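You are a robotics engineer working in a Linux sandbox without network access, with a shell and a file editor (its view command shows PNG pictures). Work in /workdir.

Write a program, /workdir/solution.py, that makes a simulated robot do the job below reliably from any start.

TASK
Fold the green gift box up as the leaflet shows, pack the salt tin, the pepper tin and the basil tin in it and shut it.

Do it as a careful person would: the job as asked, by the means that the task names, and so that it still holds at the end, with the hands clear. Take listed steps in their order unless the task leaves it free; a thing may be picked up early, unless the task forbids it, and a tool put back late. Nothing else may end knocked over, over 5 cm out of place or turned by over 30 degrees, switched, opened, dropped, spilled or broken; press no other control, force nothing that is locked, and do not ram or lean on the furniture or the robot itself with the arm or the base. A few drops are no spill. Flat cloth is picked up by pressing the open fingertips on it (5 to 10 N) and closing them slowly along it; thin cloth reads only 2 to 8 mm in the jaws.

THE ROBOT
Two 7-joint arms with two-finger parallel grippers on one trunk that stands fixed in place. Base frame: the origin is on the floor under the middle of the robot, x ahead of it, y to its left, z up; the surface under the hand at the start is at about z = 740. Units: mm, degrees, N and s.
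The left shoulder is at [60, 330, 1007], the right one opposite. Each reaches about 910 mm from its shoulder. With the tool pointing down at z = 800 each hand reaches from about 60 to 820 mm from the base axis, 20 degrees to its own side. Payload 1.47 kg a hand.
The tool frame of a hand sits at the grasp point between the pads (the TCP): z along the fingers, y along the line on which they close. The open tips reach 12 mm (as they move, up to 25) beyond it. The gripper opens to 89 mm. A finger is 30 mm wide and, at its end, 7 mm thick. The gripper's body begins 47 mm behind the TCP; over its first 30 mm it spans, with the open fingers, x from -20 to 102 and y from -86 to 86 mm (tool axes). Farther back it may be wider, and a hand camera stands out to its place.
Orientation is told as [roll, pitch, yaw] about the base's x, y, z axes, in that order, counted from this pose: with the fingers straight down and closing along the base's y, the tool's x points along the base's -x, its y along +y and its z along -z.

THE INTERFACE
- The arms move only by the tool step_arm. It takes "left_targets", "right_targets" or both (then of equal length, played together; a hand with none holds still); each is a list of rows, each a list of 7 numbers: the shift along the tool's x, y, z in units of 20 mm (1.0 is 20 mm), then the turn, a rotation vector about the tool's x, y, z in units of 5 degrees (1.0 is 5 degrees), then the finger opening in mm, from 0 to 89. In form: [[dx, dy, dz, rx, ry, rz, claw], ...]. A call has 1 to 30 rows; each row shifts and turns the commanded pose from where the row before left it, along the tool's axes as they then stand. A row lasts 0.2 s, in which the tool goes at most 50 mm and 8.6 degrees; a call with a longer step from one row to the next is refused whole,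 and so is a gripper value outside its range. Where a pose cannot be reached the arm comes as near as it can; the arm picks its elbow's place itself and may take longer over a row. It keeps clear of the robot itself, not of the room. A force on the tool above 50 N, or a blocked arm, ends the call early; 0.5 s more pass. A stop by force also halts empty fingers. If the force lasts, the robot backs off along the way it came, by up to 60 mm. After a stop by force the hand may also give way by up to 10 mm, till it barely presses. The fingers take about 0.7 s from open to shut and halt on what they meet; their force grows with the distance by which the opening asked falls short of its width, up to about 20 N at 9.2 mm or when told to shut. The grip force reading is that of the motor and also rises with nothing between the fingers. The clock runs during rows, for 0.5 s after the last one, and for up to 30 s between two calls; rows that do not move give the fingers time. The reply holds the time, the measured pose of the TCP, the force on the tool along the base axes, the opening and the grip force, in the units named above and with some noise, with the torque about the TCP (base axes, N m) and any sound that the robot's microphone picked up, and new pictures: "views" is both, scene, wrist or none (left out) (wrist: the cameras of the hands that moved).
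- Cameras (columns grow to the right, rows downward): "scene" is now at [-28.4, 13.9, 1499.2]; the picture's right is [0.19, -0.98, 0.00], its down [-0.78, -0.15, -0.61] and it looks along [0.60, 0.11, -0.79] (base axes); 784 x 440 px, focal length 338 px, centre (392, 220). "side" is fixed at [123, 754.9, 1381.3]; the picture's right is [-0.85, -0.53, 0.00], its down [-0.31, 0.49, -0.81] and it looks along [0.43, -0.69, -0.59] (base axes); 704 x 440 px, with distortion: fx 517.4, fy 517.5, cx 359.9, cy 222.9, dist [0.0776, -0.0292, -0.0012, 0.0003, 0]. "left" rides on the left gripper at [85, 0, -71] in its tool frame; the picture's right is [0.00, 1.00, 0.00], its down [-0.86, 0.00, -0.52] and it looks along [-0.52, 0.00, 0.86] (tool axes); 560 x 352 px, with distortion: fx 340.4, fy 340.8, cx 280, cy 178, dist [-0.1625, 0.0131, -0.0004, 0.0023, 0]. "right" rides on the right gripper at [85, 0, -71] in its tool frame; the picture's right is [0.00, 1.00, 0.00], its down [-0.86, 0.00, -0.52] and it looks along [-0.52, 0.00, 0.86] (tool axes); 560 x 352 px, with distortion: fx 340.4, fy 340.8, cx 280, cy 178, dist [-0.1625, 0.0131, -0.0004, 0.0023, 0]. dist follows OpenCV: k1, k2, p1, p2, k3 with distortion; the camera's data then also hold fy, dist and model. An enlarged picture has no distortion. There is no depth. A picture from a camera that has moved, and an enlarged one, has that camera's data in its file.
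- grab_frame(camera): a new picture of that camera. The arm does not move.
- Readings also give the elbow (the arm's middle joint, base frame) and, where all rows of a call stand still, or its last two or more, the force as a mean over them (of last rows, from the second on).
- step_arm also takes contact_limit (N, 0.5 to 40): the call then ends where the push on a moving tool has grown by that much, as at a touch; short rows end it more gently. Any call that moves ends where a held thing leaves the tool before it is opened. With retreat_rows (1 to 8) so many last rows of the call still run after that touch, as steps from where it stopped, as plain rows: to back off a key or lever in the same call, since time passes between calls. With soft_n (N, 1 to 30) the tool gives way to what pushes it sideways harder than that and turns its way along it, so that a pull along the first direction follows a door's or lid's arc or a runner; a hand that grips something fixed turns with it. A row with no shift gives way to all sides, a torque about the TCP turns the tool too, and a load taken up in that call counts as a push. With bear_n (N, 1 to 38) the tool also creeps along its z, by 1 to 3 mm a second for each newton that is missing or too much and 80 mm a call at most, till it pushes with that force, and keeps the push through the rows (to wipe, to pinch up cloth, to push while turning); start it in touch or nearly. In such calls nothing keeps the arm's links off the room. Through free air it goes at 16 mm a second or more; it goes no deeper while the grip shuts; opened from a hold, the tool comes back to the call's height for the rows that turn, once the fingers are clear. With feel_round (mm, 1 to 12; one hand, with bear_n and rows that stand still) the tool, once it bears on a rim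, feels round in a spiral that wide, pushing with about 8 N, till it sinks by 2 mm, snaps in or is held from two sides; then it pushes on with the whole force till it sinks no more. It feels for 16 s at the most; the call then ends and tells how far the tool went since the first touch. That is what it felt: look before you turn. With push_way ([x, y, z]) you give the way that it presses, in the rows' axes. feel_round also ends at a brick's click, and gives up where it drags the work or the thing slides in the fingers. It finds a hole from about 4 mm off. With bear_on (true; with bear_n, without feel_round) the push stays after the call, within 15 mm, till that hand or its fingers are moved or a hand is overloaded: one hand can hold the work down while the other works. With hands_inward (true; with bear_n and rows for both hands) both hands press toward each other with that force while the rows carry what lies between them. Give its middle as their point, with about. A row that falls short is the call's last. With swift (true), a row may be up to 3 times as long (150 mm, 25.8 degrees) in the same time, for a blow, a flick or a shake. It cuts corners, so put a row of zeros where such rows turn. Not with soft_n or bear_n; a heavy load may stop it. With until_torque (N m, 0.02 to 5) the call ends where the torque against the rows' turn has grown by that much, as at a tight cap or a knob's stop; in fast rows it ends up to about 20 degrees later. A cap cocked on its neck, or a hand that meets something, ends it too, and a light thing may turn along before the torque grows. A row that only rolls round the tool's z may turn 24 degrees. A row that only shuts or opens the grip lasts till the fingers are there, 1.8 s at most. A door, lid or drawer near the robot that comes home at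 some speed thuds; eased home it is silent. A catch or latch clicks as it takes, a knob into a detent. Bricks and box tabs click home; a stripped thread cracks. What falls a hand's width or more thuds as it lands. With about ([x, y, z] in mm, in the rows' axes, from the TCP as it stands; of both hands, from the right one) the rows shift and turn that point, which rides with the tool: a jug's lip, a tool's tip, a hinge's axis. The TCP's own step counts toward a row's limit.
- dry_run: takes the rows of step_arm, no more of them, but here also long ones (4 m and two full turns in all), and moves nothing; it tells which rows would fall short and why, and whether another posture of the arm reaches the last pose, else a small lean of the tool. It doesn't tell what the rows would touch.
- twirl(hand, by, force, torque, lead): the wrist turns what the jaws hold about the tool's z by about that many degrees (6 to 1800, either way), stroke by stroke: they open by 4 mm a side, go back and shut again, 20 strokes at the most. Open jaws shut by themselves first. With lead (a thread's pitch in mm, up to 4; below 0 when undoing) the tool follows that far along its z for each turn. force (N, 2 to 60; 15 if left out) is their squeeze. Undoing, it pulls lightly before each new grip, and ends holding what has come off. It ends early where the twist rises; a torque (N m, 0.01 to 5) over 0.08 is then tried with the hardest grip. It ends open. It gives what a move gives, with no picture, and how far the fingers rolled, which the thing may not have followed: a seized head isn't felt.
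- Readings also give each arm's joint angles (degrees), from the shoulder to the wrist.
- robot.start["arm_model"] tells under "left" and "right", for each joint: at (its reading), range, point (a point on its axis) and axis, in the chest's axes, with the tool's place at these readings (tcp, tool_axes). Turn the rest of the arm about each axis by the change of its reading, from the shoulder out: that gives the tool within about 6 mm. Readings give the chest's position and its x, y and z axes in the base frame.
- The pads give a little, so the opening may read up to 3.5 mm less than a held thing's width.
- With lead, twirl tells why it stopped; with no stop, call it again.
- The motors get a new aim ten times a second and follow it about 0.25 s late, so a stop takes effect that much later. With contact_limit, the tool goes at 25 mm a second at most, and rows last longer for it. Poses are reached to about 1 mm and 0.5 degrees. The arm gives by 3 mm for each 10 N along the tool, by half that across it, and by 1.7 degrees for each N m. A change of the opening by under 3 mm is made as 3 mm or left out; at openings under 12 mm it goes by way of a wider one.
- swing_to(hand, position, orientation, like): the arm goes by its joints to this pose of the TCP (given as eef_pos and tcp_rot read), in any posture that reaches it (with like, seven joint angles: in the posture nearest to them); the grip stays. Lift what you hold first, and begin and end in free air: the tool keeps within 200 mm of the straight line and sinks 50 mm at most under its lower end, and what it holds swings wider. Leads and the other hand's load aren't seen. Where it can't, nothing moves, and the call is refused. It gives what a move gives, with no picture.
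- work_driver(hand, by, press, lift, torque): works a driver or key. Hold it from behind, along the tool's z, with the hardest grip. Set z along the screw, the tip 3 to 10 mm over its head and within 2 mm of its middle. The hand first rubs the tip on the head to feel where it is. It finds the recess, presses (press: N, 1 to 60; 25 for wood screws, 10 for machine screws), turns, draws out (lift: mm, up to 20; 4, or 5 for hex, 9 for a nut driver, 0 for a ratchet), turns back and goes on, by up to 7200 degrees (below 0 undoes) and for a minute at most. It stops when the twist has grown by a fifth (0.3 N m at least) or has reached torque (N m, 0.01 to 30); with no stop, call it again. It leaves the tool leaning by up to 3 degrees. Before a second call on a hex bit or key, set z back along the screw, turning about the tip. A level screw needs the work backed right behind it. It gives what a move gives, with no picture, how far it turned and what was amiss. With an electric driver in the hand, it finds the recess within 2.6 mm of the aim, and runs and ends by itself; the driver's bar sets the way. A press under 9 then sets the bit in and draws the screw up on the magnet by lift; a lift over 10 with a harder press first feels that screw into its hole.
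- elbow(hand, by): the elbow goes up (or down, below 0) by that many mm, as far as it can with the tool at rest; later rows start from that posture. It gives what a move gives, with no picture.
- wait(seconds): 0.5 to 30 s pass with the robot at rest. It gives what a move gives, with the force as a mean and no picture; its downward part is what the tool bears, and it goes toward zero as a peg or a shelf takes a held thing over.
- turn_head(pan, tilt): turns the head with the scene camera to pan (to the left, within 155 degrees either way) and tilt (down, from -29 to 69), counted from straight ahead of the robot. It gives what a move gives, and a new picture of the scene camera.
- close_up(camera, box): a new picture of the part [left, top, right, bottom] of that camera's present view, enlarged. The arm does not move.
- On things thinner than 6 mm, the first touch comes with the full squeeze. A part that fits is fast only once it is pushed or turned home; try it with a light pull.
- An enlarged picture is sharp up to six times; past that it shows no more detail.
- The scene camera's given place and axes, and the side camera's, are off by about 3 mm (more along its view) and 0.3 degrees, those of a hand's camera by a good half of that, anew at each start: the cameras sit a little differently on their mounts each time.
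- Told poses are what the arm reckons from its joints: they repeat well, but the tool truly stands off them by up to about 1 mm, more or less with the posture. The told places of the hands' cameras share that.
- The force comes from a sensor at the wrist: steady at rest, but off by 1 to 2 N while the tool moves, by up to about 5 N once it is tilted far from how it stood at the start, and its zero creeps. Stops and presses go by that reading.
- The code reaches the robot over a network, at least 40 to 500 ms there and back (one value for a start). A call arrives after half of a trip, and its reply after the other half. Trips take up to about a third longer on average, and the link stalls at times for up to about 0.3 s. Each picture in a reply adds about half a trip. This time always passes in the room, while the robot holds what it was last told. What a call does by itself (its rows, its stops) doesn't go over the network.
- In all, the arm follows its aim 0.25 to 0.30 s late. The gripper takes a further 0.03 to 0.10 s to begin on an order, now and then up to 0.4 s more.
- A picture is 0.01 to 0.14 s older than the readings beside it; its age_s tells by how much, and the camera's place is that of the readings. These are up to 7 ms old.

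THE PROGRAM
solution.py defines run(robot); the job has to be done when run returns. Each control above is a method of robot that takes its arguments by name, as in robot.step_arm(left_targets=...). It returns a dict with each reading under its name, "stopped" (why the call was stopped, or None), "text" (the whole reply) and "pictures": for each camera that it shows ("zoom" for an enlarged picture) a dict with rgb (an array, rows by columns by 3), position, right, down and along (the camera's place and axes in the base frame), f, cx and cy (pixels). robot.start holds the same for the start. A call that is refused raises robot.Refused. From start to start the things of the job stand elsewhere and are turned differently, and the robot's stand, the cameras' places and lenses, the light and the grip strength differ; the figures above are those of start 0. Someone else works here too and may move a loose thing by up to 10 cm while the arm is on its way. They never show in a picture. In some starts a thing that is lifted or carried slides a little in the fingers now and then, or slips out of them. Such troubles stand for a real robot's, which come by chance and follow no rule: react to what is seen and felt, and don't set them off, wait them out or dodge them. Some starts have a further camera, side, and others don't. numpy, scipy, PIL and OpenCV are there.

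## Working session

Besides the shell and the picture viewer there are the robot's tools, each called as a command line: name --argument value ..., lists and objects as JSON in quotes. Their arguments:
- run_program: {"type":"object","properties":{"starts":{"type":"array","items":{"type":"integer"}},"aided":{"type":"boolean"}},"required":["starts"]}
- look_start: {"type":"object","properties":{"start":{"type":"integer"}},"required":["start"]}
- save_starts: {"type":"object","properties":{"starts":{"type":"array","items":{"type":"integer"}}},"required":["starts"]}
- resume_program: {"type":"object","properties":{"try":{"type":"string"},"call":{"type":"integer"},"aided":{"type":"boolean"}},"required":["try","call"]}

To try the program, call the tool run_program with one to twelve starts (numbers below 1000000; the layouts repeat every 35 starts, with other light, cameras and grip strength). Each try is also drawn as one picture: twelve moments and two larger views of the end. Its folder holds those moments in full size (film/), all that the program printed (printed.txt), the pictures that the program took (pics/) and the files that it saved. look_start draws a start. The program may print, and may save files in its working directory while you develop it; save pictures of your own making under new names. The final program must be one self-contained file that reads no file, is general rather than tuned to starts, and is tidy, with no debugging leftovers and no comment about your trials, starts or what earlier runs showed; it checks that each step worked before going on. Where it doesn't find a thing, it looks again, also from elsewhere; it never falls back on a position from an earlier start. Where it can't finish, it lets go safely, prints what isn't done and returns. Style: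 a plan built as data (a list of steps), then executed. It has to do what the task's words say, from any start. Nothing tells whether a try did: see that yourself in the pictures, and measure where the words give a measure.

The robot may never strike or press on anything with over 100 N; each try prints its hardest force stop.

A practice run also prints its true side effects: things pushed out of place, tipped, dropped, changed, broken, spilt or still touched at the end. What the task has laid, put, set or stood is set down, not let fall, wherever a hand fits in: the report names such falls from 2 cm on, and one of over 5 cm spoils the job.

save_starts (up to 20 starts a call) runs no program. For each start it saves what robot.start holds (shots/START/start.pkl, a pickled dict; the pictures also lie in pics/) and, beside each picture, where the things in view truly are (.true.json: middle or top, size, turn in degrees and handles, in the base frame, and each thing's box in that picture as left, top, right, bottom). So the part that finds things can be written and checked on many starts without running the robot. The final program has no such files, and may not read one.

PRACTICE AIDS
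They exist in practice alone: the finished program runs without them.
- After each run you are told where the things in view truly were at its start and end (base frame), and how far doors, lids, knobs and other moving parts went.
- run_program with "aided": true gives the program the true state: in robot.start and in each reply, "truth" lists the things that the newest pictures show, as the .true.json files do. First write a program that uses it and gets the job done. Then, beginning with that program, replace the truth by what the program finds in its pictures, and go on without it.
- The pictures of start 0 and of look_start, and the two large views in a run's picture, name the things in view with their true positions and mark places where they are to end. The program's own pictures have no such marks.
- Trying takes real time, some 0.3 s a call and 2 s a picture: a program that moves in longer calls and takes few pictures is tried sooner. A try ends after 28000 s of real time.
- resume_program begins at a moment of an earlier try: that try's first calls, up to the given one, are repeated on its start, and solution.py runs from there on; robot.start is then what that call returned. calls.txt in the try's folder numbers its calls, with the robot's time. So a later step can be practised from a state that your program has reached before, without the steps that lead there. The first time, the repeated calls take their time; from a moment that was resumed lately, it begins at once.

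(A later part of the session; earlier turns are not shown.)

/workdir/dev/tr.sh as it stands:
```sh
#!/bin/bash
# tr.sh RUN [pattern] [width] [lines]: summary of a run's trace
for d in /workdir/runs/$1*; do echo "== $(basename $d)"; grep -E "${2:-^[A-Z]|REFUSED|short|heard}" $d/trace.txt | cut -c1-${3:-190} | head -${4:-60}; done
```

```bash
cd /workdir; dev/tr.sh 065 '^[A-SU-Z]|REFUSED|short|heard'; dev/tr.sh 066 '^[A-SU-Z]|REFUSED|short|heard'
```

```text
== 065_start10
STEP 0 find the blank and the tins (call 0) table=None
LOOK [8] [631.2, 6.2, 144.0] err=[3.1, 4.2, 0.0]  0.3s
STEP 1 move tins out of the way (call 12) table=[390.0, 344.0, -446.0]
LOOK [13] [631.2, 5.9, 144.0] err=[3.1, 3.9, 0.0]  0.2s
STEP 2 turn the blank square (call 17) table=[390.0, 344.0, -446.0]
  [24] t=39.4 rest/lift L p=[721, -28, 973] F=[1, 0, 0] g=0.0 q=[20, 68, 53, 20, -50, 86, -137]  (row 4: the arm is stretched; short by 11.0 mm and 0.0 degrees) |  @569,-81,88
  [25] t=41.1 rest/lift L p=[720, -28, 976] F=[1, 0, 0] g=0.0 q=[20, 67, 52, 21, -50, 86, -137]  (row 1: the arm is stretched; short by 21.0 mm and 0.0 degrees) |  @569,-81,88
  [26] t=42.0 rest/lift L p=[718, -28, 980] F=[1, 0, 0] g=0.0 q=[21, 67, 50, 19, -48, 87, -138]  (row 1: the arm is stretched; short by 18.0 mm and 0.0 degrees) |  @569,-81,88
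  [27] t=43.6 rest/lift L p=[718, -28, 982] F=[1, 0, 0] g=0.0 q=[21, 66, 48, 20, -46, 86, -138]  (row 1: the arm is stretched; short by 18.0 mm and 0.0 degrees) |  @569,-81,88
  [28] t=44.7 rest/lift L p=[718, -28, 984] F=[1, 0, 0] g=0.0 q=[21, 66, 47, 20, -45, 86, -138]  (row 1: the arm is stretched; short by 36.0 mm and 1.0 degrees) |  @569,-81,88
LOOK [34] [571.8, -76.5, 88.1] err=[2.8, 4.5, 0.1]  0.3s
LOOK [47] [498.6, -21.8, 1.7] err=[2.6, 3.2, -0.3]  0.3s
STEP 3 check the head camera against the hands' (call 47) table=[390.0, 344.0, -446.0]
LOOK [68] [498.8, -21.5, 1.7] err=[2.9, 3.5, -0.3]  0.2s
STEP 4 pull the blank to the edge (call 69) table=[276.0, 388.0, -494.0]
LOOK [81] [359.2, -27.4, 2.3] err=[-2.8, -1.4, 0.3]  0.3s
STEP 5 fold the front wall up (call 81) table=[276.0, 388.0, -494.0]
  [87] t=163.6 fold_front/approach R p=[221, -78, 734] F=[0, 0, 0] g=0.0 q=[-101, -5, 158, 160, -126, 14, 89]  (row 2: the arm would meet the robot's body; short by 6.0 mm and 0.0 degrees) |
LOOK [99] [334.4, -29.3, 2.0] err=[-2.6, -1.3, 0.0] fr=-3/-0? 0.6s
  [103] t=206.7 let_go L p=[396, 6, 831] F=[0, 0, -1] g=0.0 q=[-34, 48, 73, 121, -20, 52, -39]  heard: thud |  @214,85,-7
LOOK [112] [205.0, 545.0, 108.0] err=[-9.0, 460.0, 115.0] fr=-3/-0? 3.1s
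  [113] t=220.5 hold_down/approach L p=[191, 570, 863] F=[2, 0, 1] g=0.0 q=[-176, 118, 104, 151, -65, 104, -2]  (row 19: joint 1, 2 at its end (1 is at the shoulder); short by 4.0 mm and 2.0
  [114] t=221.4 hold_down/approach L p=[191, 571, 858] F=[2, 0, 1] g=0.0 q=[-175, 117, 103, 150, -66, 104, -2]  (row 1: joint 1, 2 at its end (1 is at the shoulder); short by 34.0 mm and 1.0
  [115] t=222.3 hold_down/approach L p=[192, 571, 855] F=[2, 0, 1] g=0.0 q=[-176, 118, 102, 151, -66, 104, -2]  (row 1: joint 1, 2 at its end (1 is at the shoulder); short by 32.0 mm and 1.0
  [116] t=223.2 hold_down/approach L p=[193, 572, 850] F=[2, 0, 1] g=0.0 q=[-176, 118, 101, 150, -67, 104, -2]  (row 1: joint 1, 2 at its end (1 is at the shoulder); short by 31.0 mm and 1.0
  [117] t=224.0 hold_down/approach L p=[193, 573, 848] F=[2, 0, 1] g=0.0 q=[-175, 117, 101, 150, -67, 104, -2]  (row 1: joint 1, 2 at its end (1 is at the shoulder); short by 29.0 mm and 1.0
  [118] t=224.9 hold_down/approach L p=[194, 573, 845] F=[2, 0, 1] g=0.0 q=[-176, 117, 100, 150, -68, 104, -2]  (row 1: joint 1, 2 at its end (1 is at the shoulder); short by 28.0 mm and 1.0
  [119] t=225.8 hold_down/approach L p=[195, 574, 842] F=[2, 0, 1] g=0.0 q=[-176, 117, 100, 150, -68, 104, -3]  (row 1: joint 1, 2 at its end (1 is at the shoulder); short by 27.0 mm and 1.0
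LOOK [129] [200.0, 545.0, 108.0] err=[-14.0, 460.0, 115.0] fr=-3/-0? 3.2s
  [130] t=243.8 hold_down/approach L p=[189, 567, 864] F=[2, 0, 1] g=0.0 q=[-176, 118, 104, 151, -64, 105, -3]  (row 19: joint 1, 2 at its end (1 is at the shoulder); short by 8.0 mm and 3.0
  [131] t=244.7 hold_down/approach L p=[189, 568, 861] F=[2, 0, 1] g=0.0 q=[-176, 118, 104, 151, -65, 105, -3]  (row 1: joint 1, 2 at its end (1 is at the shoulder); short by 36.0 mm and 1.0
  [132] t=245.6 hold_down/approach L p=[190, 570, 858] F=[2, 0, 1] g=0.0 q=[-175, 118, 103, 150, -65, 105, -3]  (row 1: joint 1, 2 at its end (1 is at the shoulder); short by 35.0 mm and 2.0
  [133] t=246.5 hold_down/approach L p=[190, 570, 856] F=[2, 0, 1] g=0.0 q=[-175, 118, 103, 150, -66, 105, -3]  (row 1: joint 1, 2 at its end (1 is at the shoulder); short by 34.0 mm and 1.0
  [134] t=247.4 hold_down/approach L p=[190, 571, 853] F=[2, 0, 1] g=0.0 q=[-176, 118, 102, 150, -66, 105, -4]  (row 1: joint 1, 2 at its end (1 is at the shoulder); short by 33.0 mm and 2.0
  [135] t=248.4 hold_down/approach L p=[191, 571, 851] F=[2, 0, 1] g=0.0 q=[-175, 118, 102, 150, -67, 104, -3]  (row 1: joint 1, 2 at its end (1 is at the shoulder); short by 31.0 mm and 2.0
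  [136] t=249.2 hold_down/approach L p=[191, 572, 849] F=[2, 0, 1] g=0.0 q=[-176, 118, 101, 150, -67, 104, -4]  (row 1: joint 1, 2 at its end (1 is at the shoulder); short by 31.0 mm and 1.0
LOOK [146] [205.0, 545.0, 108.0] err=[-9.0, 460.0, 115.0] fr=-3/-0? 2.9s
FAILED
== 065_start5
STEP 0 find the blank and the tins (call 0) table=None
LOOK [8] [462.5, -61.5, -10.3] err=[-6.5, -5.5, 0.7]  0.3s
STEP 1 move tins out of the way (call 12) table=[282.0, 382.0, -404.0]
LOOK [54] [462.2, -61.5, -10.3] err=[-6.8, -5.5, 0.7]  0.2s
STEP 2 turn the blank square (call 58) table=[282.0, 382.0, -404.0]
LOOK [70] [433.2, -11.0, -2.1] err=[-6.8, -5.0, 0.9]  0.3s
STEP 3 check the head camera against the hands' (call 70) table=[282.0, 382.0, -404.0]
LOOK [91] [433.5, -10.4, -2.1] err=[-6.5, -4.4, 0.9]  0.2s
STEP 4 pull the blank to the edge (call 92) table=[288.0, 468.0, -482.0]
LOOK [104] [374.8, -3.4, -2.1] err=[0.9, -0.3, -0.1]  0.3s
STEP 5 fold the front wall up (call 104) table=[288.0, 468.0, -482.0]
LOOK [122] [376.5, -3.7, -1.1] err=[0.5, -0.7, -0.1] fr=86/86? 0.6s
STEP 6 fold the back wall up (call 122) table=[288.0, 468.0, -482.0]
LOOK [151] [424.5, -113.6, -1.4] err=[0.5, -0.6, 0.6] fr=86/85 ba=57/54 li=0/7 3.0s
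LOOK [165] [438.8, -249.0, 7.2] err=[0.9, -1.0, 0.2] fr=84/83 ba=68/70 li=10/8 2.7s
LOOK [189] [525.0, -305.0, -180.0] err=[86.0, -10.0, -180.0] fr=84/82 ba=68/70 li=10/7 4.7s
FAILED
== 066*grep: /workdir/runs/066*/trace.txt: No such file or directory
```

```bash
cd /workdir; ls; ls src dev runs | head -150; wc -l src/*
```

```text
dev
pics
runs
shots
solution.py
src
start0
dev:
build.py
e1.py
e10.py
e11.py
e12.py
e13.py
e14.py
e15.py
e16.py
e17.py
e18.py
e19.py
e2.py
e20.py
e21.py
e22.py
e23.py
e24.py
e25.py
e26.py
e27.py
e28.py
e29.py
e3.py
e4.py
e5.py
e6.py
e7.py
e8.py
e9.py
geo.py
hook.py
kin.py
layouts.pkl
lib0.py
lib1.py
mont.py
off.py
ov.py
pr.sh
r1.py
reach.py
s_back.py
s_ears.py
s_edge.py
s_front.py
s_lid.py
s_shift.py
s_side.py
s_tin.py
sub.py
t1.py
t2.py
t3.py
t4.py
t5.py
t6.py
tr.sh
util.py
v1.py
v2.py
v3.py
v4.py
v5.py

runs:
002_start0
003_start9
004_start9
005_start9
006_start9
007_start9
008_start2
009_start2
010_start2
011_start2
012_start2
013_start2
014_start2
015_start2
016_start2
017_start2
018_start2
019_start2
020_start2
021_start2
022_start2
023_start2
024_start2
025_start2
026_start2
027_start14
027_start18
027_start6
028_start2
029_start2
030_start2
031_start2
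032_start2
033_start2
034_start2
035_start2
036_start2
037_start2
038_start2
039_start2
040_start2
041_start2
042_start2
043_start2
044_start2
045_start2
046_start2
047_start2
048_start2
049_start2
050_start2
051_start2
052_start2
053_start2
054_start2
055_start2
056_start2
057_start2
058_start2
059_start2
060_start2
061_start2
062_start2
063_start2
064_start2
065_start10
065_start5

src:
a_geom.py
b_sight.py
c_arms.py
d_job.py
e_table.py
f_fold.py
g_lid.py
h_plan.py
  173 src/a_geom.py
  219 src/b_sight.py
  233 src/c_arms.py
  128 src/d_job.py
  165 src/e_table.py
  287 src/f_fold.py
  153 src/g_lid.py
   93 src/h_plan.py
 1451 total
```

```bash
cd /workdir; cat src/a_geom.py src/b_sight.py
```

```text
"""Folds the green gift box as its leaflet shows, packs the three tins in it and shuts it.

Units are mm, degrees and N. The box frame has its origin under the middle of the box's
floor: u runs to the right, v toward the lid and z up. Creased card springs back to about
0.6 of the angle it was bent to, so every flap is bent well past its place.
"""
import re
from collections import namedtuple

import cv2
import numpy as np
from scipy.spatial.transform import Rotation

TABLE_Z = 740.0
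CARD = 2.6
LEFT, RIGHT = "left", "right"
HANDS = (LEFT, RIGHT)
SIGN = {LEFT: -1, RIGHT: 1}
OTHER = {LEFT: RIGHT, RIGHT: LEFT}
X, Y, Z = np.eye(3)
TOOL_DOWN = np.diag([-1.0, 1.0, -1.0])


class Trouble(Exception):
    """A move or a look did not go as planned."""


# ---------------------------------------------------------------- geometry

def vec(*values):
    return np.array(values, float)


def sin(angle):
    return np.sin(np.radians(angle))


def cos(angle):
    return np.cos(np.radians(angle))


def tan(angle):
    return np.tan(np.radians(angle))


def norm(vector):
    return float(np.linalg.norm(vector))


def apart(place, other):
    return norm(place.origin - other.origin)


def wrap(angle, period=360):
    return (angle + period / 2) % period - period / 2


def span(start, end, step):
    """Values from start to end, both included, at most step apart."""
    return np.linspace(start, end, int(np.ceil(abs(end - start) / step)) + 1)


def turn_about(axis, angle):
    return cv2.Rodrigues(np.asarray(axis, float) * np.radians(angle) / norm(axis))[0]


def from_rpy(roll, pitch, yaw):
    return Rotation.from_euler("xyz", [roll, pitch, yaw], degrees=True).as_matrix() @ TOOL_DOWN


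def to_rpy(axes):
    return Rotation.from_matrix(axes @ TOOL_DOWN).as_euler("xyz", degrees=True).tolist()


def tool_axes(along, camera_side):
    """Tool axes with the fingers along a direction and the hand's camera toward another."""
    z = along / norm(along)
    x = camera_side - z * (camera_side @ z)
    x = x / norm(x)
    return np.c_[x, np.cross(z, x), z]


def tip_reach(gap):
    """How far the fingertips stand beyond the TCP at an opening."""
    return float(np.interp(gap, [0, 10, 20, 40, 60, 75, 89], [24.6, 25.2, 25.3, 24.2, 21.3, 17.6, 12.3]))


class Place(namedtuple("Place", "x y yaw")):
    """Where a thing lies on the table. The box at yaw 0 has its front wall toward the robot."""

    @property
    def origin(self):
        return vec(self.x, self.y, TABLE_Z)

    @property
    def axes(self):
        return turn_about(Z, self.yaw - 90)

    def points(self, local):
        return self.origin + np.asarray(local, float) @ self.axes.T

    def local(self, points):
        return (np.asarray(points, float) - self.origin) @ self.axes


# ---------------------------------------------------------------- the blank and the tins

Panel = namedtuple("Panel", "parent hinge axis outline")


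def blank_panels():
    """The panels of the flat blank, parents first; each turns inward about its hinge."""
    def whole(half):
        return half + [(-u, v) for u, v in half[::-1]]

    panels = {
        "floor": (None, (0, 0), (1, 0), whole([(88.3, -54), (88.3, 54)])),
        "front": ("floor", (0, -54), (-1, 0), whole([(4, -107.5), (10, -116.5), (85, -116.5), (85, -54)])),
        "back": ("floor", (0, 54), (1, 0), whole([(85, 54), (85, 117)])),
        "lid": ("back", (0, 117), (1, 0), whole([(77, 117), (77, 222)])),
        "tuck": ("lid", (0, 222), (1, 0), whole([(72, 222), (72, 258), (66, 272), (52, 278)])),
    }
    ear = [(85, 56.5), (134.5, 56.5), (134.5, 98.5), (109, 112.5), (85, 114)]
    wing = [(77, 120), (88, 122), (100, 129), (112, 140), (130, 164), (130, 196), (77, 215)]
    for side, sign in SIGN.items():
        for name, parent, hinge, outline in (
                ("front ear", "front", 85, [(u, -v) for u, v in ear]),
                ("back ear", "back", 85, ear),
                ("outer", "floor", 88.3, [(88.3, -55), (151.3, -55), (151.3, 55), (88.3, 55)]),
                ("top", f"{side} outer", 151.3, [(151.3, -55), (158.2, -55), (158.2, 55), (151.3, 55)]),
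                ("inner", f"{side} top", 158.2, [(158.2, -51), (219.5, -48), (219.5, 48), (158.2, 51)]),
                ("wing", "lid", 77, wing)):
            panels[f"{side} {name}"] = (parent, (sign * hinge, 0), (0, -sign),
                                        [(sign * u, v) for u, v in outline])
    result = {}
    for name, (parent, hinge, axis, outline) in panels.items():
        corners = np.c_[np.array(outline, float), np.full(len(outline), CARD / 2)]
        if np.cross(corners, np.roll(corners, -1, 0))[:, 2].sum() < 0:
            corners = corners[::-1]
        result[name] = Panel(parent, vec(*hinge, CARD / 2), vec(*axis, 0), corners)
    return result


def cut_edges(name):
    """Which edges of a panel are cut, and so show the brown core, rather than creased."""
    outline = PANELS[name].outline
    middles = (outline + np.roll(outline, -1, 0)) / 2
    cut = np.ones(len(outline), bool)
    for other, panel in PANELS.items():
        if other == name or panel.parent == name:
            cut &= np.linalg.norm(np.cross(middles - panel.hinge, panel.axis), axis=1) > 0.5
    return cut


def panel_frames(place, angles):
    """The turn and shift that take each panel from the flat blank to the base frame."""
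    frames = {}
    for name, panel in PANELS.items():
        turn, shift = frames.get(panel.parent, (place.axes, place.origin))
        if angles.get(name):
            fold = turn_about(panel.axis, angles[name])
            turn, shift = turn @ fold, shift + turn @ (panel.hinge - fold @ panel.hinge)
        frames[name] = turn, shift
    return frames


PANELS = blank_panels()
CUT = {name: cut_edges(name) for name in PANELS}
BLANK_RIM = np.vstack([np.linspace(a, b, int(norm(b - a) / 12) + 2) for panel in PANELS.values()
                       for a, b in zip(panel.outline, np.roll(panel.outline, -1, 0))])
TINS = ("salt", "pepper", "basil")
TIN_SIZE = vec(40, 70, 18)
TIN_CORNERS = np.array([(u, v, z) for u in (-.5, .5) for v in (-.5, .5) for z in (0, 1)]) * TIN_SIZE


# ---------------------------------------------------------------- sight

def ramp(values, low, high):
    return np.clip((values - low) / (high - low), 0, 1)


class View:
    """A picture with its camera, its colours balanced so that the table is white."""

    def __init__(self, picture, shift=(0, 0, 0), turn=np.eye(3)):
        self.position = np.array(picture["position"], float) + shift
        self.axes = turn @ np.c_[picture["right"], picture["down"], picture["along"]]
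        self.focal = vec(picture["f"], picture.get("fy", picture["f"]))
        self.centre = vec(picture["cx"], picture["cy"])
        self.bend = picture.get("dist", (0, 0))[:2]
        rgb = cv2.GaussianBlur(picture["rgb"].astype(np.float32), (0, 0), 0.8) + 4
        pixels = rgb[::4, ::4].reshape(-1, 3)
        low, high = np.percentile(pixels[:, 2], (70, 90))
        pixels = pixels[(pixels[:, 2] >= low) & (pixels[:, 2] <= high)]
        self.rgb = rgb / np.median(pixels, 0)
        self.size = rgb.shape[1::-1]

    def project(self, points):
        local = (points - self.position) @ self.axes
        flat = local[..., :2] / np.maximum(local[..., 2:], 1)
        r2 = np.minimum((flat ** 2).sum(-1, keepdims=True), 2)
        return flat * (1 + self.bend[0] * r2 + self.bend[1] * r2 ** 2) * self.focal + self.centre

    def from_above(self, image, xs, ys, z=TABLE_Z):
        """The image laid on a level plane: rows follow xs and columns ys."""
        grid = np.stack(np.meshgrid(xs, ys, [z], indexing="ij"), -1)[:, :, 0]
        return cv2.remap(image, (self.project(grid) - 0.5).astype(np.float32), None, cv2.INTER_LINEAR)

    def polygon(self, points):
        return np.round((self.project(points) - 0.5) * 16).astype(np.int32)

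    def green(self):
        r, g, b = cv2.split(self.rgb)
        return ramp(1 - r / g, 0.07, 0.22) * ramp(b / g, 0.2, 0.35) * (1 - ramp(b / g, 0.97, 1.05))

    def brown(self):
        r, g, b = cv2.split(self.rgb)
        return ramp(1 - b / r, 0.12, 0.28) * ramp(r / g, 0.9, 1.05)

    def dark(self):
        return 1 - ramp(self.rgb.max(2), 0.2, 0.35)

    def tin_colour(self, tin):
        r, g, b = cv2.split(self.rgb)
        if tin == "salt":
            return ramp(b / np.maximum(r / 1.1, g), 1.12, 1.35) * ramp(b / r, 1.15, 1.4) * ramp(b, 0.15, 0.25)
        if tin == "pepper":
            return ramp(r / np.maximum(g, b), 1.2, 1.6) * ramp(b / g, 0.68, 0.85) * ramp(r, 0.1, 0.18)
        return ramp(g / b, 1.35, 1.8) * ramp(r / g, 0.95, 1.05) * ramp(g, 0.12, 0.2)


def climb(score, values, moves, rounds, passes=4):
    """Coordinate search. A move is a direction in the values; a round is (step, reach in steps)."""
    values = np.array(values, float)
    best = score(values)
    for step, reach in rounds:
        for _ in range(passes):
            before = best
            for move in moves:
                start = values
                for k in (*range(-reach, 0), *range(1, reach + 1)):
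                    tried = start + move * step * k
                    result = score(tried)
                    if result > best:
                        best, values = result, tried
            if best == before:
                break
    return values, best


class BoxMatch:
    """Scores a drawing of the box against the green faces and brown cut edges in a picture."""

    def __init__(self, view):
        self.view = view
        green, brown, dark = view.green(), view.brown(), view.dark()
        self.green = green
        face = np.maximum(2 * green - 1, np.maximum(brown, dark) - 1).astype(np.float32)
        self.face = cv2.GaussianBlur(face, (0, 0), 1.5)
        self.edge = (self.face + 6 * cv2.GaussianBlur(brown, (0, 0), 1.5) - 0.5).astype(np.float32)

    def draw(self, place, angles):
        view, canvas, layers = self.view, np.zeros(self.green.shape, np.uint8), []
        for name, (turn, shift) in panel_frames(place, angles).items():
            corners = PANELS[name].outline @ turn.T + shift
            depth = np.inf if name == "floor" else norm(corners.mean(0) - view.position)
            layers.append((depth, name, corners, turn[:, 2]))
        for _, name, corners, normal in sorted(layers, key=lambda layer: -layer[0]):
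            sight = view.position - corners
            half = normal * np.copysign(CARD / 2, sight[0] @ normal)
            near, far = view.polygon(np.array([corners + half, corners - half]))
            facing = (np.cross(np.roll(corners, -1, 0) - corners, normal) * sight).sum(1) > 0
            cv2.fillPoly(canvas, [near], 1, shift=4)
            for i in np.flatnonzero(facing):
                j = (i + 1) % len(near)
                cv2.fillConvexPoly(canvas, np.array([near[i], near[j], far[j], far[i]]),
                                   2 if CUT[name][i] else 1, shift=4)
        return canvas

    def score(self, place, angles):
        canvas = self.draw(place, angles)
        return float(np.vdot(self.face, canvas == 1) + np.vdot(self.edge, canvas == 2))

    def agreement(self, place, angles):
        """The share of the drawn faces that is green in the picture."""
        faces = self.draw(place, angles) == 1
        return float(self.green[faces].mean()) if faces.sum() > 500 else 0.0


def fit_box(match, place, angles, free):
    """Refines the box's place, and the angles named in free within their (low, high) limits."""
    names = list(free)
    low, high = np.array([free[name] for name in names]).reshape(-1, 2).T

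    def score(values):
        if (values[3:] < low).any() or (values[3:] > high).any():
            return -np.inf
        return match.score(Place(*values[:3]), {**angles, **dict(zip(names, values[3:]))})

    unit = np.eye(3 + len(names))
    slides, folds = [unit[0], unit[1], unit[2] * 0.5], list(unit[3:] * 1.5)
    chained = [folds[i] - folds[names.index(PANELS[name].parent)] for i, name in enumerate(names)
               if PANELS[name].parent in names and PANELS[name].axis[0]]
    values = [*place, *np.clip([angles[name] for name in names], low, high)]
    values, _ = climb(score, values, slides, ((4, 3), (1.5, 2)))
    values, _ = climb(score, values, folds + chained, ((2, 60),), passes=2)
    values, _ = climb(score, values, slides + folds + chained, ((1.5, 3), (0.6, 2), (0.25, 1)))
    return Place(*values[:3]), {**angles, **dict(zip(names, values[3:]))}


def search_box(view, table, angles):
    """Finds the box's outline anywhere on the table, at any yaw."""
    xs, ys = np.arange(-150, 1250, 5.0), np.arange(-900, 900, 5.0)
    seen = view.from_above(2 * view.green() - 1, xs, ys).astype(np.float32)
    seen[xs > table.front + 600] = 0
    best, middle = (-np.inf, None), vec(table.front + 200, 0, TABLE_Z)
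    for yaw in range(-180, 180, 4):
        pattern = np.zeros((141, 141), np.float32)
        for name, (turn, shift) in panel_frames(Place(*middle[:2], yaw), angles).items():
            rays = PANELS[name].outline @ turn.T + shift - view.position
            shadow = view.position + rays * (TABLE_Z - view.position[2]) / rays[:, 2:] - middle
            cv2.fillPoly(pattern, [np.round(shadow[:, 1::-1] / 5 + 70).astype(np.int32)], 1)
        _, score, _, (column, row) = cv2.minMaxLoc(cv2.matchTemplate(seen, pattern, cv2.TM_CCORR))
        if score > best[0]:
            best = score, Place(xs[row + 70], ys[column + 70], yaw)
    return best[1]


class Table(namedtuple("Table", "front left right")):
    """The table's edges, and the places on it where the box is worked on."""

    @property
    def work(self):
        return Place(490, (self.left + self.right) / 4, 0)

    @property
    def flat(self):
        """Where the flat lid stays well short of the leaflet."""
        return self.work._replace(x=min(self.work.x, self.front + 150))

    @property
    def edge(self):
        """Where the front wall juts out, so that a finger gets under it."""
        return self.work._replace(x=self.front + 81)


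def find_table(view):
    """The front and side edges of the white table, which stands square to the robot."""
    xs, ys = np.arange(200, 700, 1.0), np.arange(-620, 620, 2.0)
    blue = np.log(view.from_above(view.rgb[..., 2].copy(), xs, ys) + 0.02)
    blue = np.ma.masked_where(view.from_above(view.green(), xs, ys) > 0.3, blue)
    along = np.ma.median(blue[:, abs(ys) < 270], 1).filled(0)
    rise = int(np.argmax((along[16:] - along[:-16])[:280])) + 8
    top = np.median(along[rise + 25:rise + 45])
    front = xs[rise + 25 - np.argmax(along[rise + 25::-1] < top - 0.1)]
    across = np.ma.median(blue[(xs > front + 15) & (xs < front + 200)], 0).filled(0)
    fall, middles = across[:-8] - across[8:], ys[4:-4]
    left = middles[np.argmax(np.where(middles > 200, fall, -9))]
    right = middles[np.argmin(np.where(middles < -200, fall, 9))]
    return Table(front, left, right)


def spot_tin(view, tin, region, floor=0.0):
    """Roughly where a tin's colour is strongest within a region (x0, x1, y0, y1), or None."""
    xs, ys = np.arange(region[0], region[1], 2.0), np.arange(region[2], region[3], 2.0)
    seen = view.from_above(view.tin_colour(tin), xs, ys, TABLE_Z + floor + TIN_SIZE[2] / 2)
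    weight = cv2.GaussianBlur(seen, (0, 0), 12, borderType=cv2.BORDER_CONSTANT)
    row, column = np.unravel_index(np.argmax(weight), weight.shape)
    return Place(xs[row], ys[column], 0) if weight[row, column] > 0.02 else None


def fit_tin(view, tin, near, floor=0.0):
    """The place of a tin that lies flat near a spot, found by its coloured rim and sides, or None."""
    colour = view.tin_colour(tin).astype(np.float32)
    evidence = colour - np.float32(0.25) * (view.rgb.min(2) > 0.45)
    label = TIN_CORNERS[[1, 3, 7, 5]] * (0.8, 0.88, 1)

    def drawing(values):
        place, canvas = Place(*values), np.zeros(colour.shape, np.uint8)
        cv2.fillConvexPoly(canvas, cv2.convexHull(view.polygon(place.points(TIN_CORNERS + Z * floor))), 1, shift=4)
        cv2.fillConvexPoly(canvas, view.polygon(place.points(label + Z * floor)), 2, shift=4)
        return canvas

    def score(values):
        canvas = drawing(values)
        return float(np.vdot(evidence, canvas == 1) + 0.3 * np.vdot(colour, canvas == 2))

    moves = np.diag([1, 1, 2.0])
    rough = [climb(score, (near.x, near.y, yaw), moves, ((4, 3),)) for yaw in range(0, 180, 30)]
    values, _ = climb(score, max(rough, key=lambda fit: fit[1])[0], moves, ((1.5, 2), (0.5, 2)))
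    rim = drawing(values) == 1
    return Place(*values) if rim.any() and colour[rim].mean() > 0.3 else None
```

```bash
cd /workdir; cat src/c_arms.py src/d_job.py
```

```text
# ---------------------------------------------------------------- arms

ONE_CARD, DOUBLE_WALL, ONE_TIN = (1.2, 6), (6, 14), (35, 45)


class Pose(namedtuple("Pose", "point axes gap")):
    """A place of the TCP, the tool's axes and the finger opening."""

    def moved(self, offset):
        return self._replace(point=self.point + offset)

    def backed(self, distance):
        return self.moved(-self.axes[:, 2] * distance)

    def opened(self, gap):
        return self._replace(gap=gap)


def tip_pose(tip, axes, gap=0):
    """The pose that has the middle between the fingertips at a point."""
    return Pose(tip - axes[:, 2] * tip_reach(gap), axes, gap)


def from_shoulder(hand, point):
    return vec(point[0] - 60, point[1] + SIGN[hand] * 330, 0)


def table_pose(hand, point, axes, gap):
    """Fingers with their lowest corner at a point's height, leant in where it is far to reach."""
    outward = from_shoulder(hand, point)
    axes = turn_about(np.cross(outward, Z), np.clip((norm(outward) - 680) / 6, 0, 14)) @ axes
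    return tip_pose(point + Z * (abs(axes[2, :2]) @ (16, gap / 2 + 6.5)), axes, gap)


class Arms:
    """Moves the hands through poses given in the base frame."""

    REST_JOINTS = [-75.0, 45.0, 85.0, 130.0, -45.0, 65.0, -90.0]

    def __init__(self, robot):
        self.robot = robot
        self.reading = dict(robot.start)
        self.clicks = 0
        self.aim = {hand: self.measured(hand, min(self.gap(hand), 89)) for hand in HANDS}

    def call(self, control, **arguments):
        try:
            reply = getattr(self.robot, control)(**arguments)
        except self.robot.Refused as refusal:
            raise Trouble(f"{control} was refused: {refusal}") from None
        self.reading.update(reply)
        self.clicks += reply["text"].count("click")
        return reply

    def gap(self, hand):
        return max(float(self.reading[f"{hand}_finger_gap"]), 0.0)

    def force(self, hand):
        return vec(*self.reading[f"{hand}_wrist_force"])

    def measured(self, hand, gap):
        """Where the hand is, less what the arm gives under its load."""
        axes = from_rpy(*self.reading[f"{hand}_tcp_rot"])
        give = axes @ (axes.T @ self.force(hand) * (0.15, 0.15, 0.3))
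        return Pose(vec(*self.reading[f"{hand}_eef_pos"]) - give, axes, gap)

    def path(self, hand, poses, step=40):
        """The poses with rows of at most step mm and 8 degrees between them."""
        rows, last = [], self.aim[hand]
        for pose in poses:
            shift = pose.point - last.point
            turn = Rotation.from_matrix(last.axes.T @ pose.axes).as_rotvec()
            count = max(1, int(np.ceil(max(norm(shift) / step, np.degrees(norm(turn)) / 8))))
            rows += [Pose(last.point + shift * t, last.axes @ Rotation.from_rotvec(turn * t).as_matrix(), pose.gap)
                     for t in np.arange(1, count + 1) / count]
            last = pose
        return rows

    def targets(self, hand, poses):
        rows, last = [], self.aim[hand]
        for pose in poses:
            shift = last.axes.T @ (pose.point - last.point)
            turn = Rotation.from_matrix(last.axes.T @ pose.axes).as_rotvec(degrees=True)
            rows.append([float(value) for value in (*shift / 20, *turn / 5, np.clip(pose.gap, 0, 89))])
            last = pose
        return rows

    def play(self, poses, step=40, loose=False, **options):
        """Moves hands together, each through its list of poses; tells whether a touch ended it.

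        A call that falls a little short of a row is taken up again, a few times at most.
        """
        for _ in range(6):
            paths = {hand: self.path(hand, way, step) for hand, way in poses.items()}
            length = max(map(len, paths.values()))
            paths = {hand: path + path[-1:] * (length - len(path)) for hand, path in paths.items()}
            rows = {f"{hand}_targets": self.targets(hand, path[:30]) for hand, path in paths.items()}
            reply = self.call("step_arm", **rows, **options)
            stop = reply["stopped"] or ""
            short = re.search(r"\(row (\d+):.*short by ([\d.]+) mm and ([\d.]+)", reply["text"])
            ended = re.search(r"row (\d+)", stop) or short
            done = int(ended[1]) if ended else min(length, 30)
            for hand, path in paths.items():
                last = path[done - 1]
                self.aim[hand] = self.measured(hand, last.gap) if ended or "bear_n" in options else last
            if "as much as was asked" in stop:
                return True
            if stop and "held thing" not in stop:
                raise Trouble(stop)
            if done == length and not stop:
                if not short or max(float(short[2]), float(short[3])) < 8:
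                    return False
                break
            poses = {hand: path[done - bool(stop):] for hand, path in paths.items()}
        if not loose:
            raise Trouble("a pose is out of reach")
        return False

    def move(self, hand, *poses, **options):
        return self.play({hand: poses}, **options)

    def shift(self, hand, offset, **options):
        return self.move(hand, self.aim[hand].moved(offset), **options)

    def grip(self, hand, gap):
        self.move(hand, *[self.aim[hand].opened(gap)] * 3)

    def check_hold(self, hand, thickness):
        if not thickness[0] <= self.gap(hand) <= thickness[1]:
            raise Trouble(f"the {hand} hand has no proper hold")

    def slide_on(self, hand, pose, thickness=ONE_CARD):
        """Slides the open fingers over something as far as a pose, and shuts them on it."""
        if self.move(hand, pose.opened(self.aim[hand].gap), step=20, contact_limit=6):
            raise Trouble(f"the {hand} hand met something on its way")
        self.grip(hand, pose.gap)
        self.wait(0.5)
        self.check_hold(hand, thickness)

    def take(self, hand, pose, gap, run_in, height, thickness=ONE_CARD):
        self.approach(hand, pose.backed(run_in).opened(gap), height)
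        self.slide_on(hand, pose, thickness)

    def release(self, hand, gap, run_out):
        self.grip(hand, gap)
        self.move(hand, self.aim[hand].backed(run_out), loose=True)

    def hold_down(self, hand, pose, force, height):
        self.approach(hand, pose.moved(Z * 15), height)
        if not self.move(hand, pose.moved(-Z * 8), contact_limit=3):
            raise Trouble(f"the {hand} hand found nothing to hold down")
        self.press(hand, force, rows=2, bear_on=True)

    def bend(self, hand, pose_at, start, top, end, dwell=8):
        """Takes a flap along its arc to top, lets the crease set, and follows it as it springs back."""
        self.move(hand, *map(pose_at, span(start, top, 8)), step=12)
        self.wait(dwell)
        self.move(hand, *map(pose_at, span(top, end, 10)), step=15)

    def press(self, hand, force, rows=5, **options):
        down = (self.aim[hand].axes.T @ -Z).tolist()
        self.move(hand, *[self.aim[hand]] * rows, bear_n=force, push_way=down, **options)

    def wait(self, seconds):
        self.call("wait", seconds=seconds)

    def lift(self, hand, height):
        rise = TABLE_Z + height - self.aim[hand].point[2]
        if rise > 1:
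            self.shift(hand, Z * rise, loose=True)

    def approach(self, hand, pose, height):
        """Goes to a pose from above, travelling at least height over the table."""
        self.lift(hand, height)
        if pose.point[2] < TABLE_Z + height:
            self.move(hand, pose.moved(Z * (TABLE_Z + height - pose.point[2])), loose=True)
        self.move(hand, pose)

    def reaches(self, hand, *poses):
        reply = self.call("dry_run", **{f"{hand}_targets": self.targets(hand, poses)})
        return "fall short" not in reply["text"]

    def rest(self, *hands):
        """Takes the hands up and out of the head's view, each arm in its home posture."""
        for hand in hands:
            pose = Pose(vec(440, -SIGN[hand] * 340, TABLE_Z + 280), from_rpy(0, 0, -SIGN[hand] * 50),
                        self.aim[hand].gap)
            if norm(pose.point - self.aim[hand].point) > 1:
                self.lift(hand, 280)
                self.move(hand, pose, loose=True)
                self.call("swing_to", hand=hand, position=pose.point.tolist(),
                          orientation=to_rpy(pose.axes), like=self.REST_JOINTS)
                self.aim[hand] = pose


Stance = namedtuple("Stance", "origin axes")


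def rolled(place, hand, angle, pivot):
    """The box rolled about a line that runs along v, pivot mm out on a hand's side."""
    turn = turn_about(place.axes @ Y, SIGN[hand] * angle)
    point = place.points((SIGN[hand] * pivot, 0, 0))
    return Stance(point + turn @ (place.origin - point), turn @ place.axes)


class Side:
    """The box frame as one hand uses it, mirrored so that u grows toward that hand's side."""

    def __init__(self, hand, box):
        self.origin, self.axes = box.origin, box.axes * (SIGN[hand], 1, 1)

    def way(self, u, v, z):
        return self.axes @ vec(u, v, z)

    def tool(self, along, camera_side):
        return tool_axes(self.axes @ along, self.axes @ camera_side)

    def lean(self, turn=0, out=0, back=0):
        """Fingers down with the camera toward the robot, turned inward, then leant out and back."""
        along = -vec(tan(out), tan(back), 1)
        axis = np.cross(-Z, along) / norm(along)
        tilt = turn_about(axis, np.degrees(np.arcsin(norm(axis)))) if norm(axis) > 1e-6 else np.eye(3)
        return self.tool(along, tilt @ vec(-sin(turn), -cos(turn), 0))

    def pose(self, tip, axes, gap=0, facing=None):
        """The fingertips' middle at tip, or their corner that stands out toward facing."""
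        point = self.origin + self.axes @ np.asarray(tip, float)
        if facing is not None:
            corner = np.clip(8 * axes.T @ self.way(*facing), -1, 1)
            point = point - axes @ (corner * (15.5, gap / 2 + 6, 0))
        return tip_pose(point, axes, gap)


# ---------------------------------------------------------------- what is known of the job

def angle_limits(name):
    return (-45, 100) if name == "lid" else (-10, 115)


class Job:
    """The arms, and the state of the table, the box and the tins as last seen."""

    def __init__(self, robot):
        self.arms = Arms(robot)
        self.head = None
        self.head_error = np.zeros(3), np.eye(3)
        self.calibrated = False
        self.table = self.place = None
        self.angles = dict.fromkeys(PANELS, 0.0)
        self.loose = set()
        self.overbend = {}
        self.latched = set()
        self.tins = {}
        self.packed = []

    def side(self, hand):
        return Side(hand, self.place)

    def head_view(self, points):
        """An enlarged picture from the head that takes in the points."""
        pixels = self.head.project(np.asarray(points, float))
        low, high = np.maximum(pixels.min(0), 0), np.minimum(pixels.max(0), self.head.size)
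        reply = self.arms.call("close_up", camera="scene", box=[int(edge) for edge in (*low, *high)])
        return View(reply["pictures"]["zoom"], *self.head_error)

    def hand_view(self, hand):
        self.arms.wait(0.5)
        return View(self.arms.call("grab_frame", camera=hand)["pictures"][hand])

    def table_view(self):
        front, left, right = self.table or (280, 520, -520)
        return self.head_view([(x, y, TABLE_Z) for x in (front - 70, front + 560) for y in (left + 30, right - 30)])

    def box_corners(self):
        frames = panel_frames(self.place, self.angles)
        return np.vstack([PANELS[name].outline @ turn.T + shift for name, (turn, shift) in frames.items()])

    def box_view(self):
        corners = self.box_corners()
        return self.head_view(np.vstack([corners + (50, 50, 40), corners - (50, 50, 0)]))

    def look(self, moved=()):
        """Measures the box's place and the creases just moved; other loose ones may have crept."""
        self.loose |= set(moved)
        free = {name: angle_limits(name) if name in moved else (angle - 12, angle + 12)
                for name, angle in self.angles.items() if name in self.loose}
        for _ in range(3):
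            match = BoxMatch(self.box_view())
            place, angles = fit_box(match, self.place, self.angles, free)
            if match.agreement(place, angles) > 0.85 and apart(place, self.place) < 40:
                self.place, self.angles = place, angles
                return
            self.place = search_box(self.table_view(), self.table, self.angles)
        raise Trouble("the box is not seen as expected")

    def find_tins(self, tins):
        """Finds tins on the table; those that are hidden are sought with the hands' cameras."""
        region = (self.table.front - 10, self.table.front + 520, self.table.right - 10, self.table.left + 10)
        view = self.table_view()
        for tin in tins:
            place = spot_tin(view, tin, region)
            if place:
                around = place.points(TIN_CORNERS * (4, 2.3, 1))
                place = fit_tin(self.head_view(around), tin, place)
            self.tins[tin] = place or self.seek_tin(tin, region)

    def seek_tin(self, tin, region):
        for hand, x, y in ((hand, x, y) for x in (330, 560) for hand in HANDS for y in (60, 300)):
            self.arms.move(hand, Pose(vec(x, -SIGN[hand] * y, TABLE_Z + 290), from_rpy(0, 0, -SIGN[hand] * 10), 89))
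            view = self.hand_view(hand)
            self.arms.rest(hand)
            place = spot_tin(view, tin, region)
            place = place and fit_tin(view, tin, place)
            if place:
                return place
        raise Trouble(f"the {tin} tin is nowhere on the table")

    def top_angle(self, name, first, goal):
        """How far to bend a crease: a set angle at first, then more by what it fell short."""
        if name in self.overbend and self.angles[name] > 0.7 * goal:
            first = self.overbend[name] + (goal - self.angles[name]) / 0.6
        self.overbend[name] = min(first, 168)
        return self.overbend[name]


def survey(job):
    arms = job.arms
    arms.rest(*HANDS)
    job.head = View(arms.call("turn_head", pan=0, tilt=54)["pictures"]["scene"])
    job.table = None
    view = job.table_view()
    job.table = find_table(view)
    job.place = search_box(view, job.table, job.angles)
    job.look()
    job.find_tins(TINS)


def calibrate(job):
    """Takes the head camera's mounting error out.

    Each hand's camera sees the flat blank from two opposite sides, which cancels its own
    error; the head camera is then shifted and turned till it agrees with their mean.
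    """
    arms, seen = job.arms, []
    for hand in HANDS:
        for yaws in ((0,), (90, 180)):
            for yaw in yaws:
                axes = from_rpy(0, 0, -SIGN[hand] * yaw)
                arms.move(hand, Pose(job.place.points((0, 25, 225)) + axes[:, 0] * 70, axes, 0), loose=True)
            seen.append(fit_box(BoxMatch(job.hand_view(hand)), job.place, job.angles, {})[0])
        arms.rest(hand)
    job.look()
    true = Place(*np.mean(seen, 0))
    if np.ptp(seen, axis=0).max() > 16 or apart(true, job.place) > 22:
        raise Trouble("the cameras disagree about the blank")
    turn = turn_about(Z, true.yaw - job.place.yaw)
    shift = true.origin + turn @ (job.head.position - job.place.origin) - job.head.position
    job.head_error, job.place, job.calibrated = (shift, turn), true, True
    job.table = find_table(job.table_view())
```

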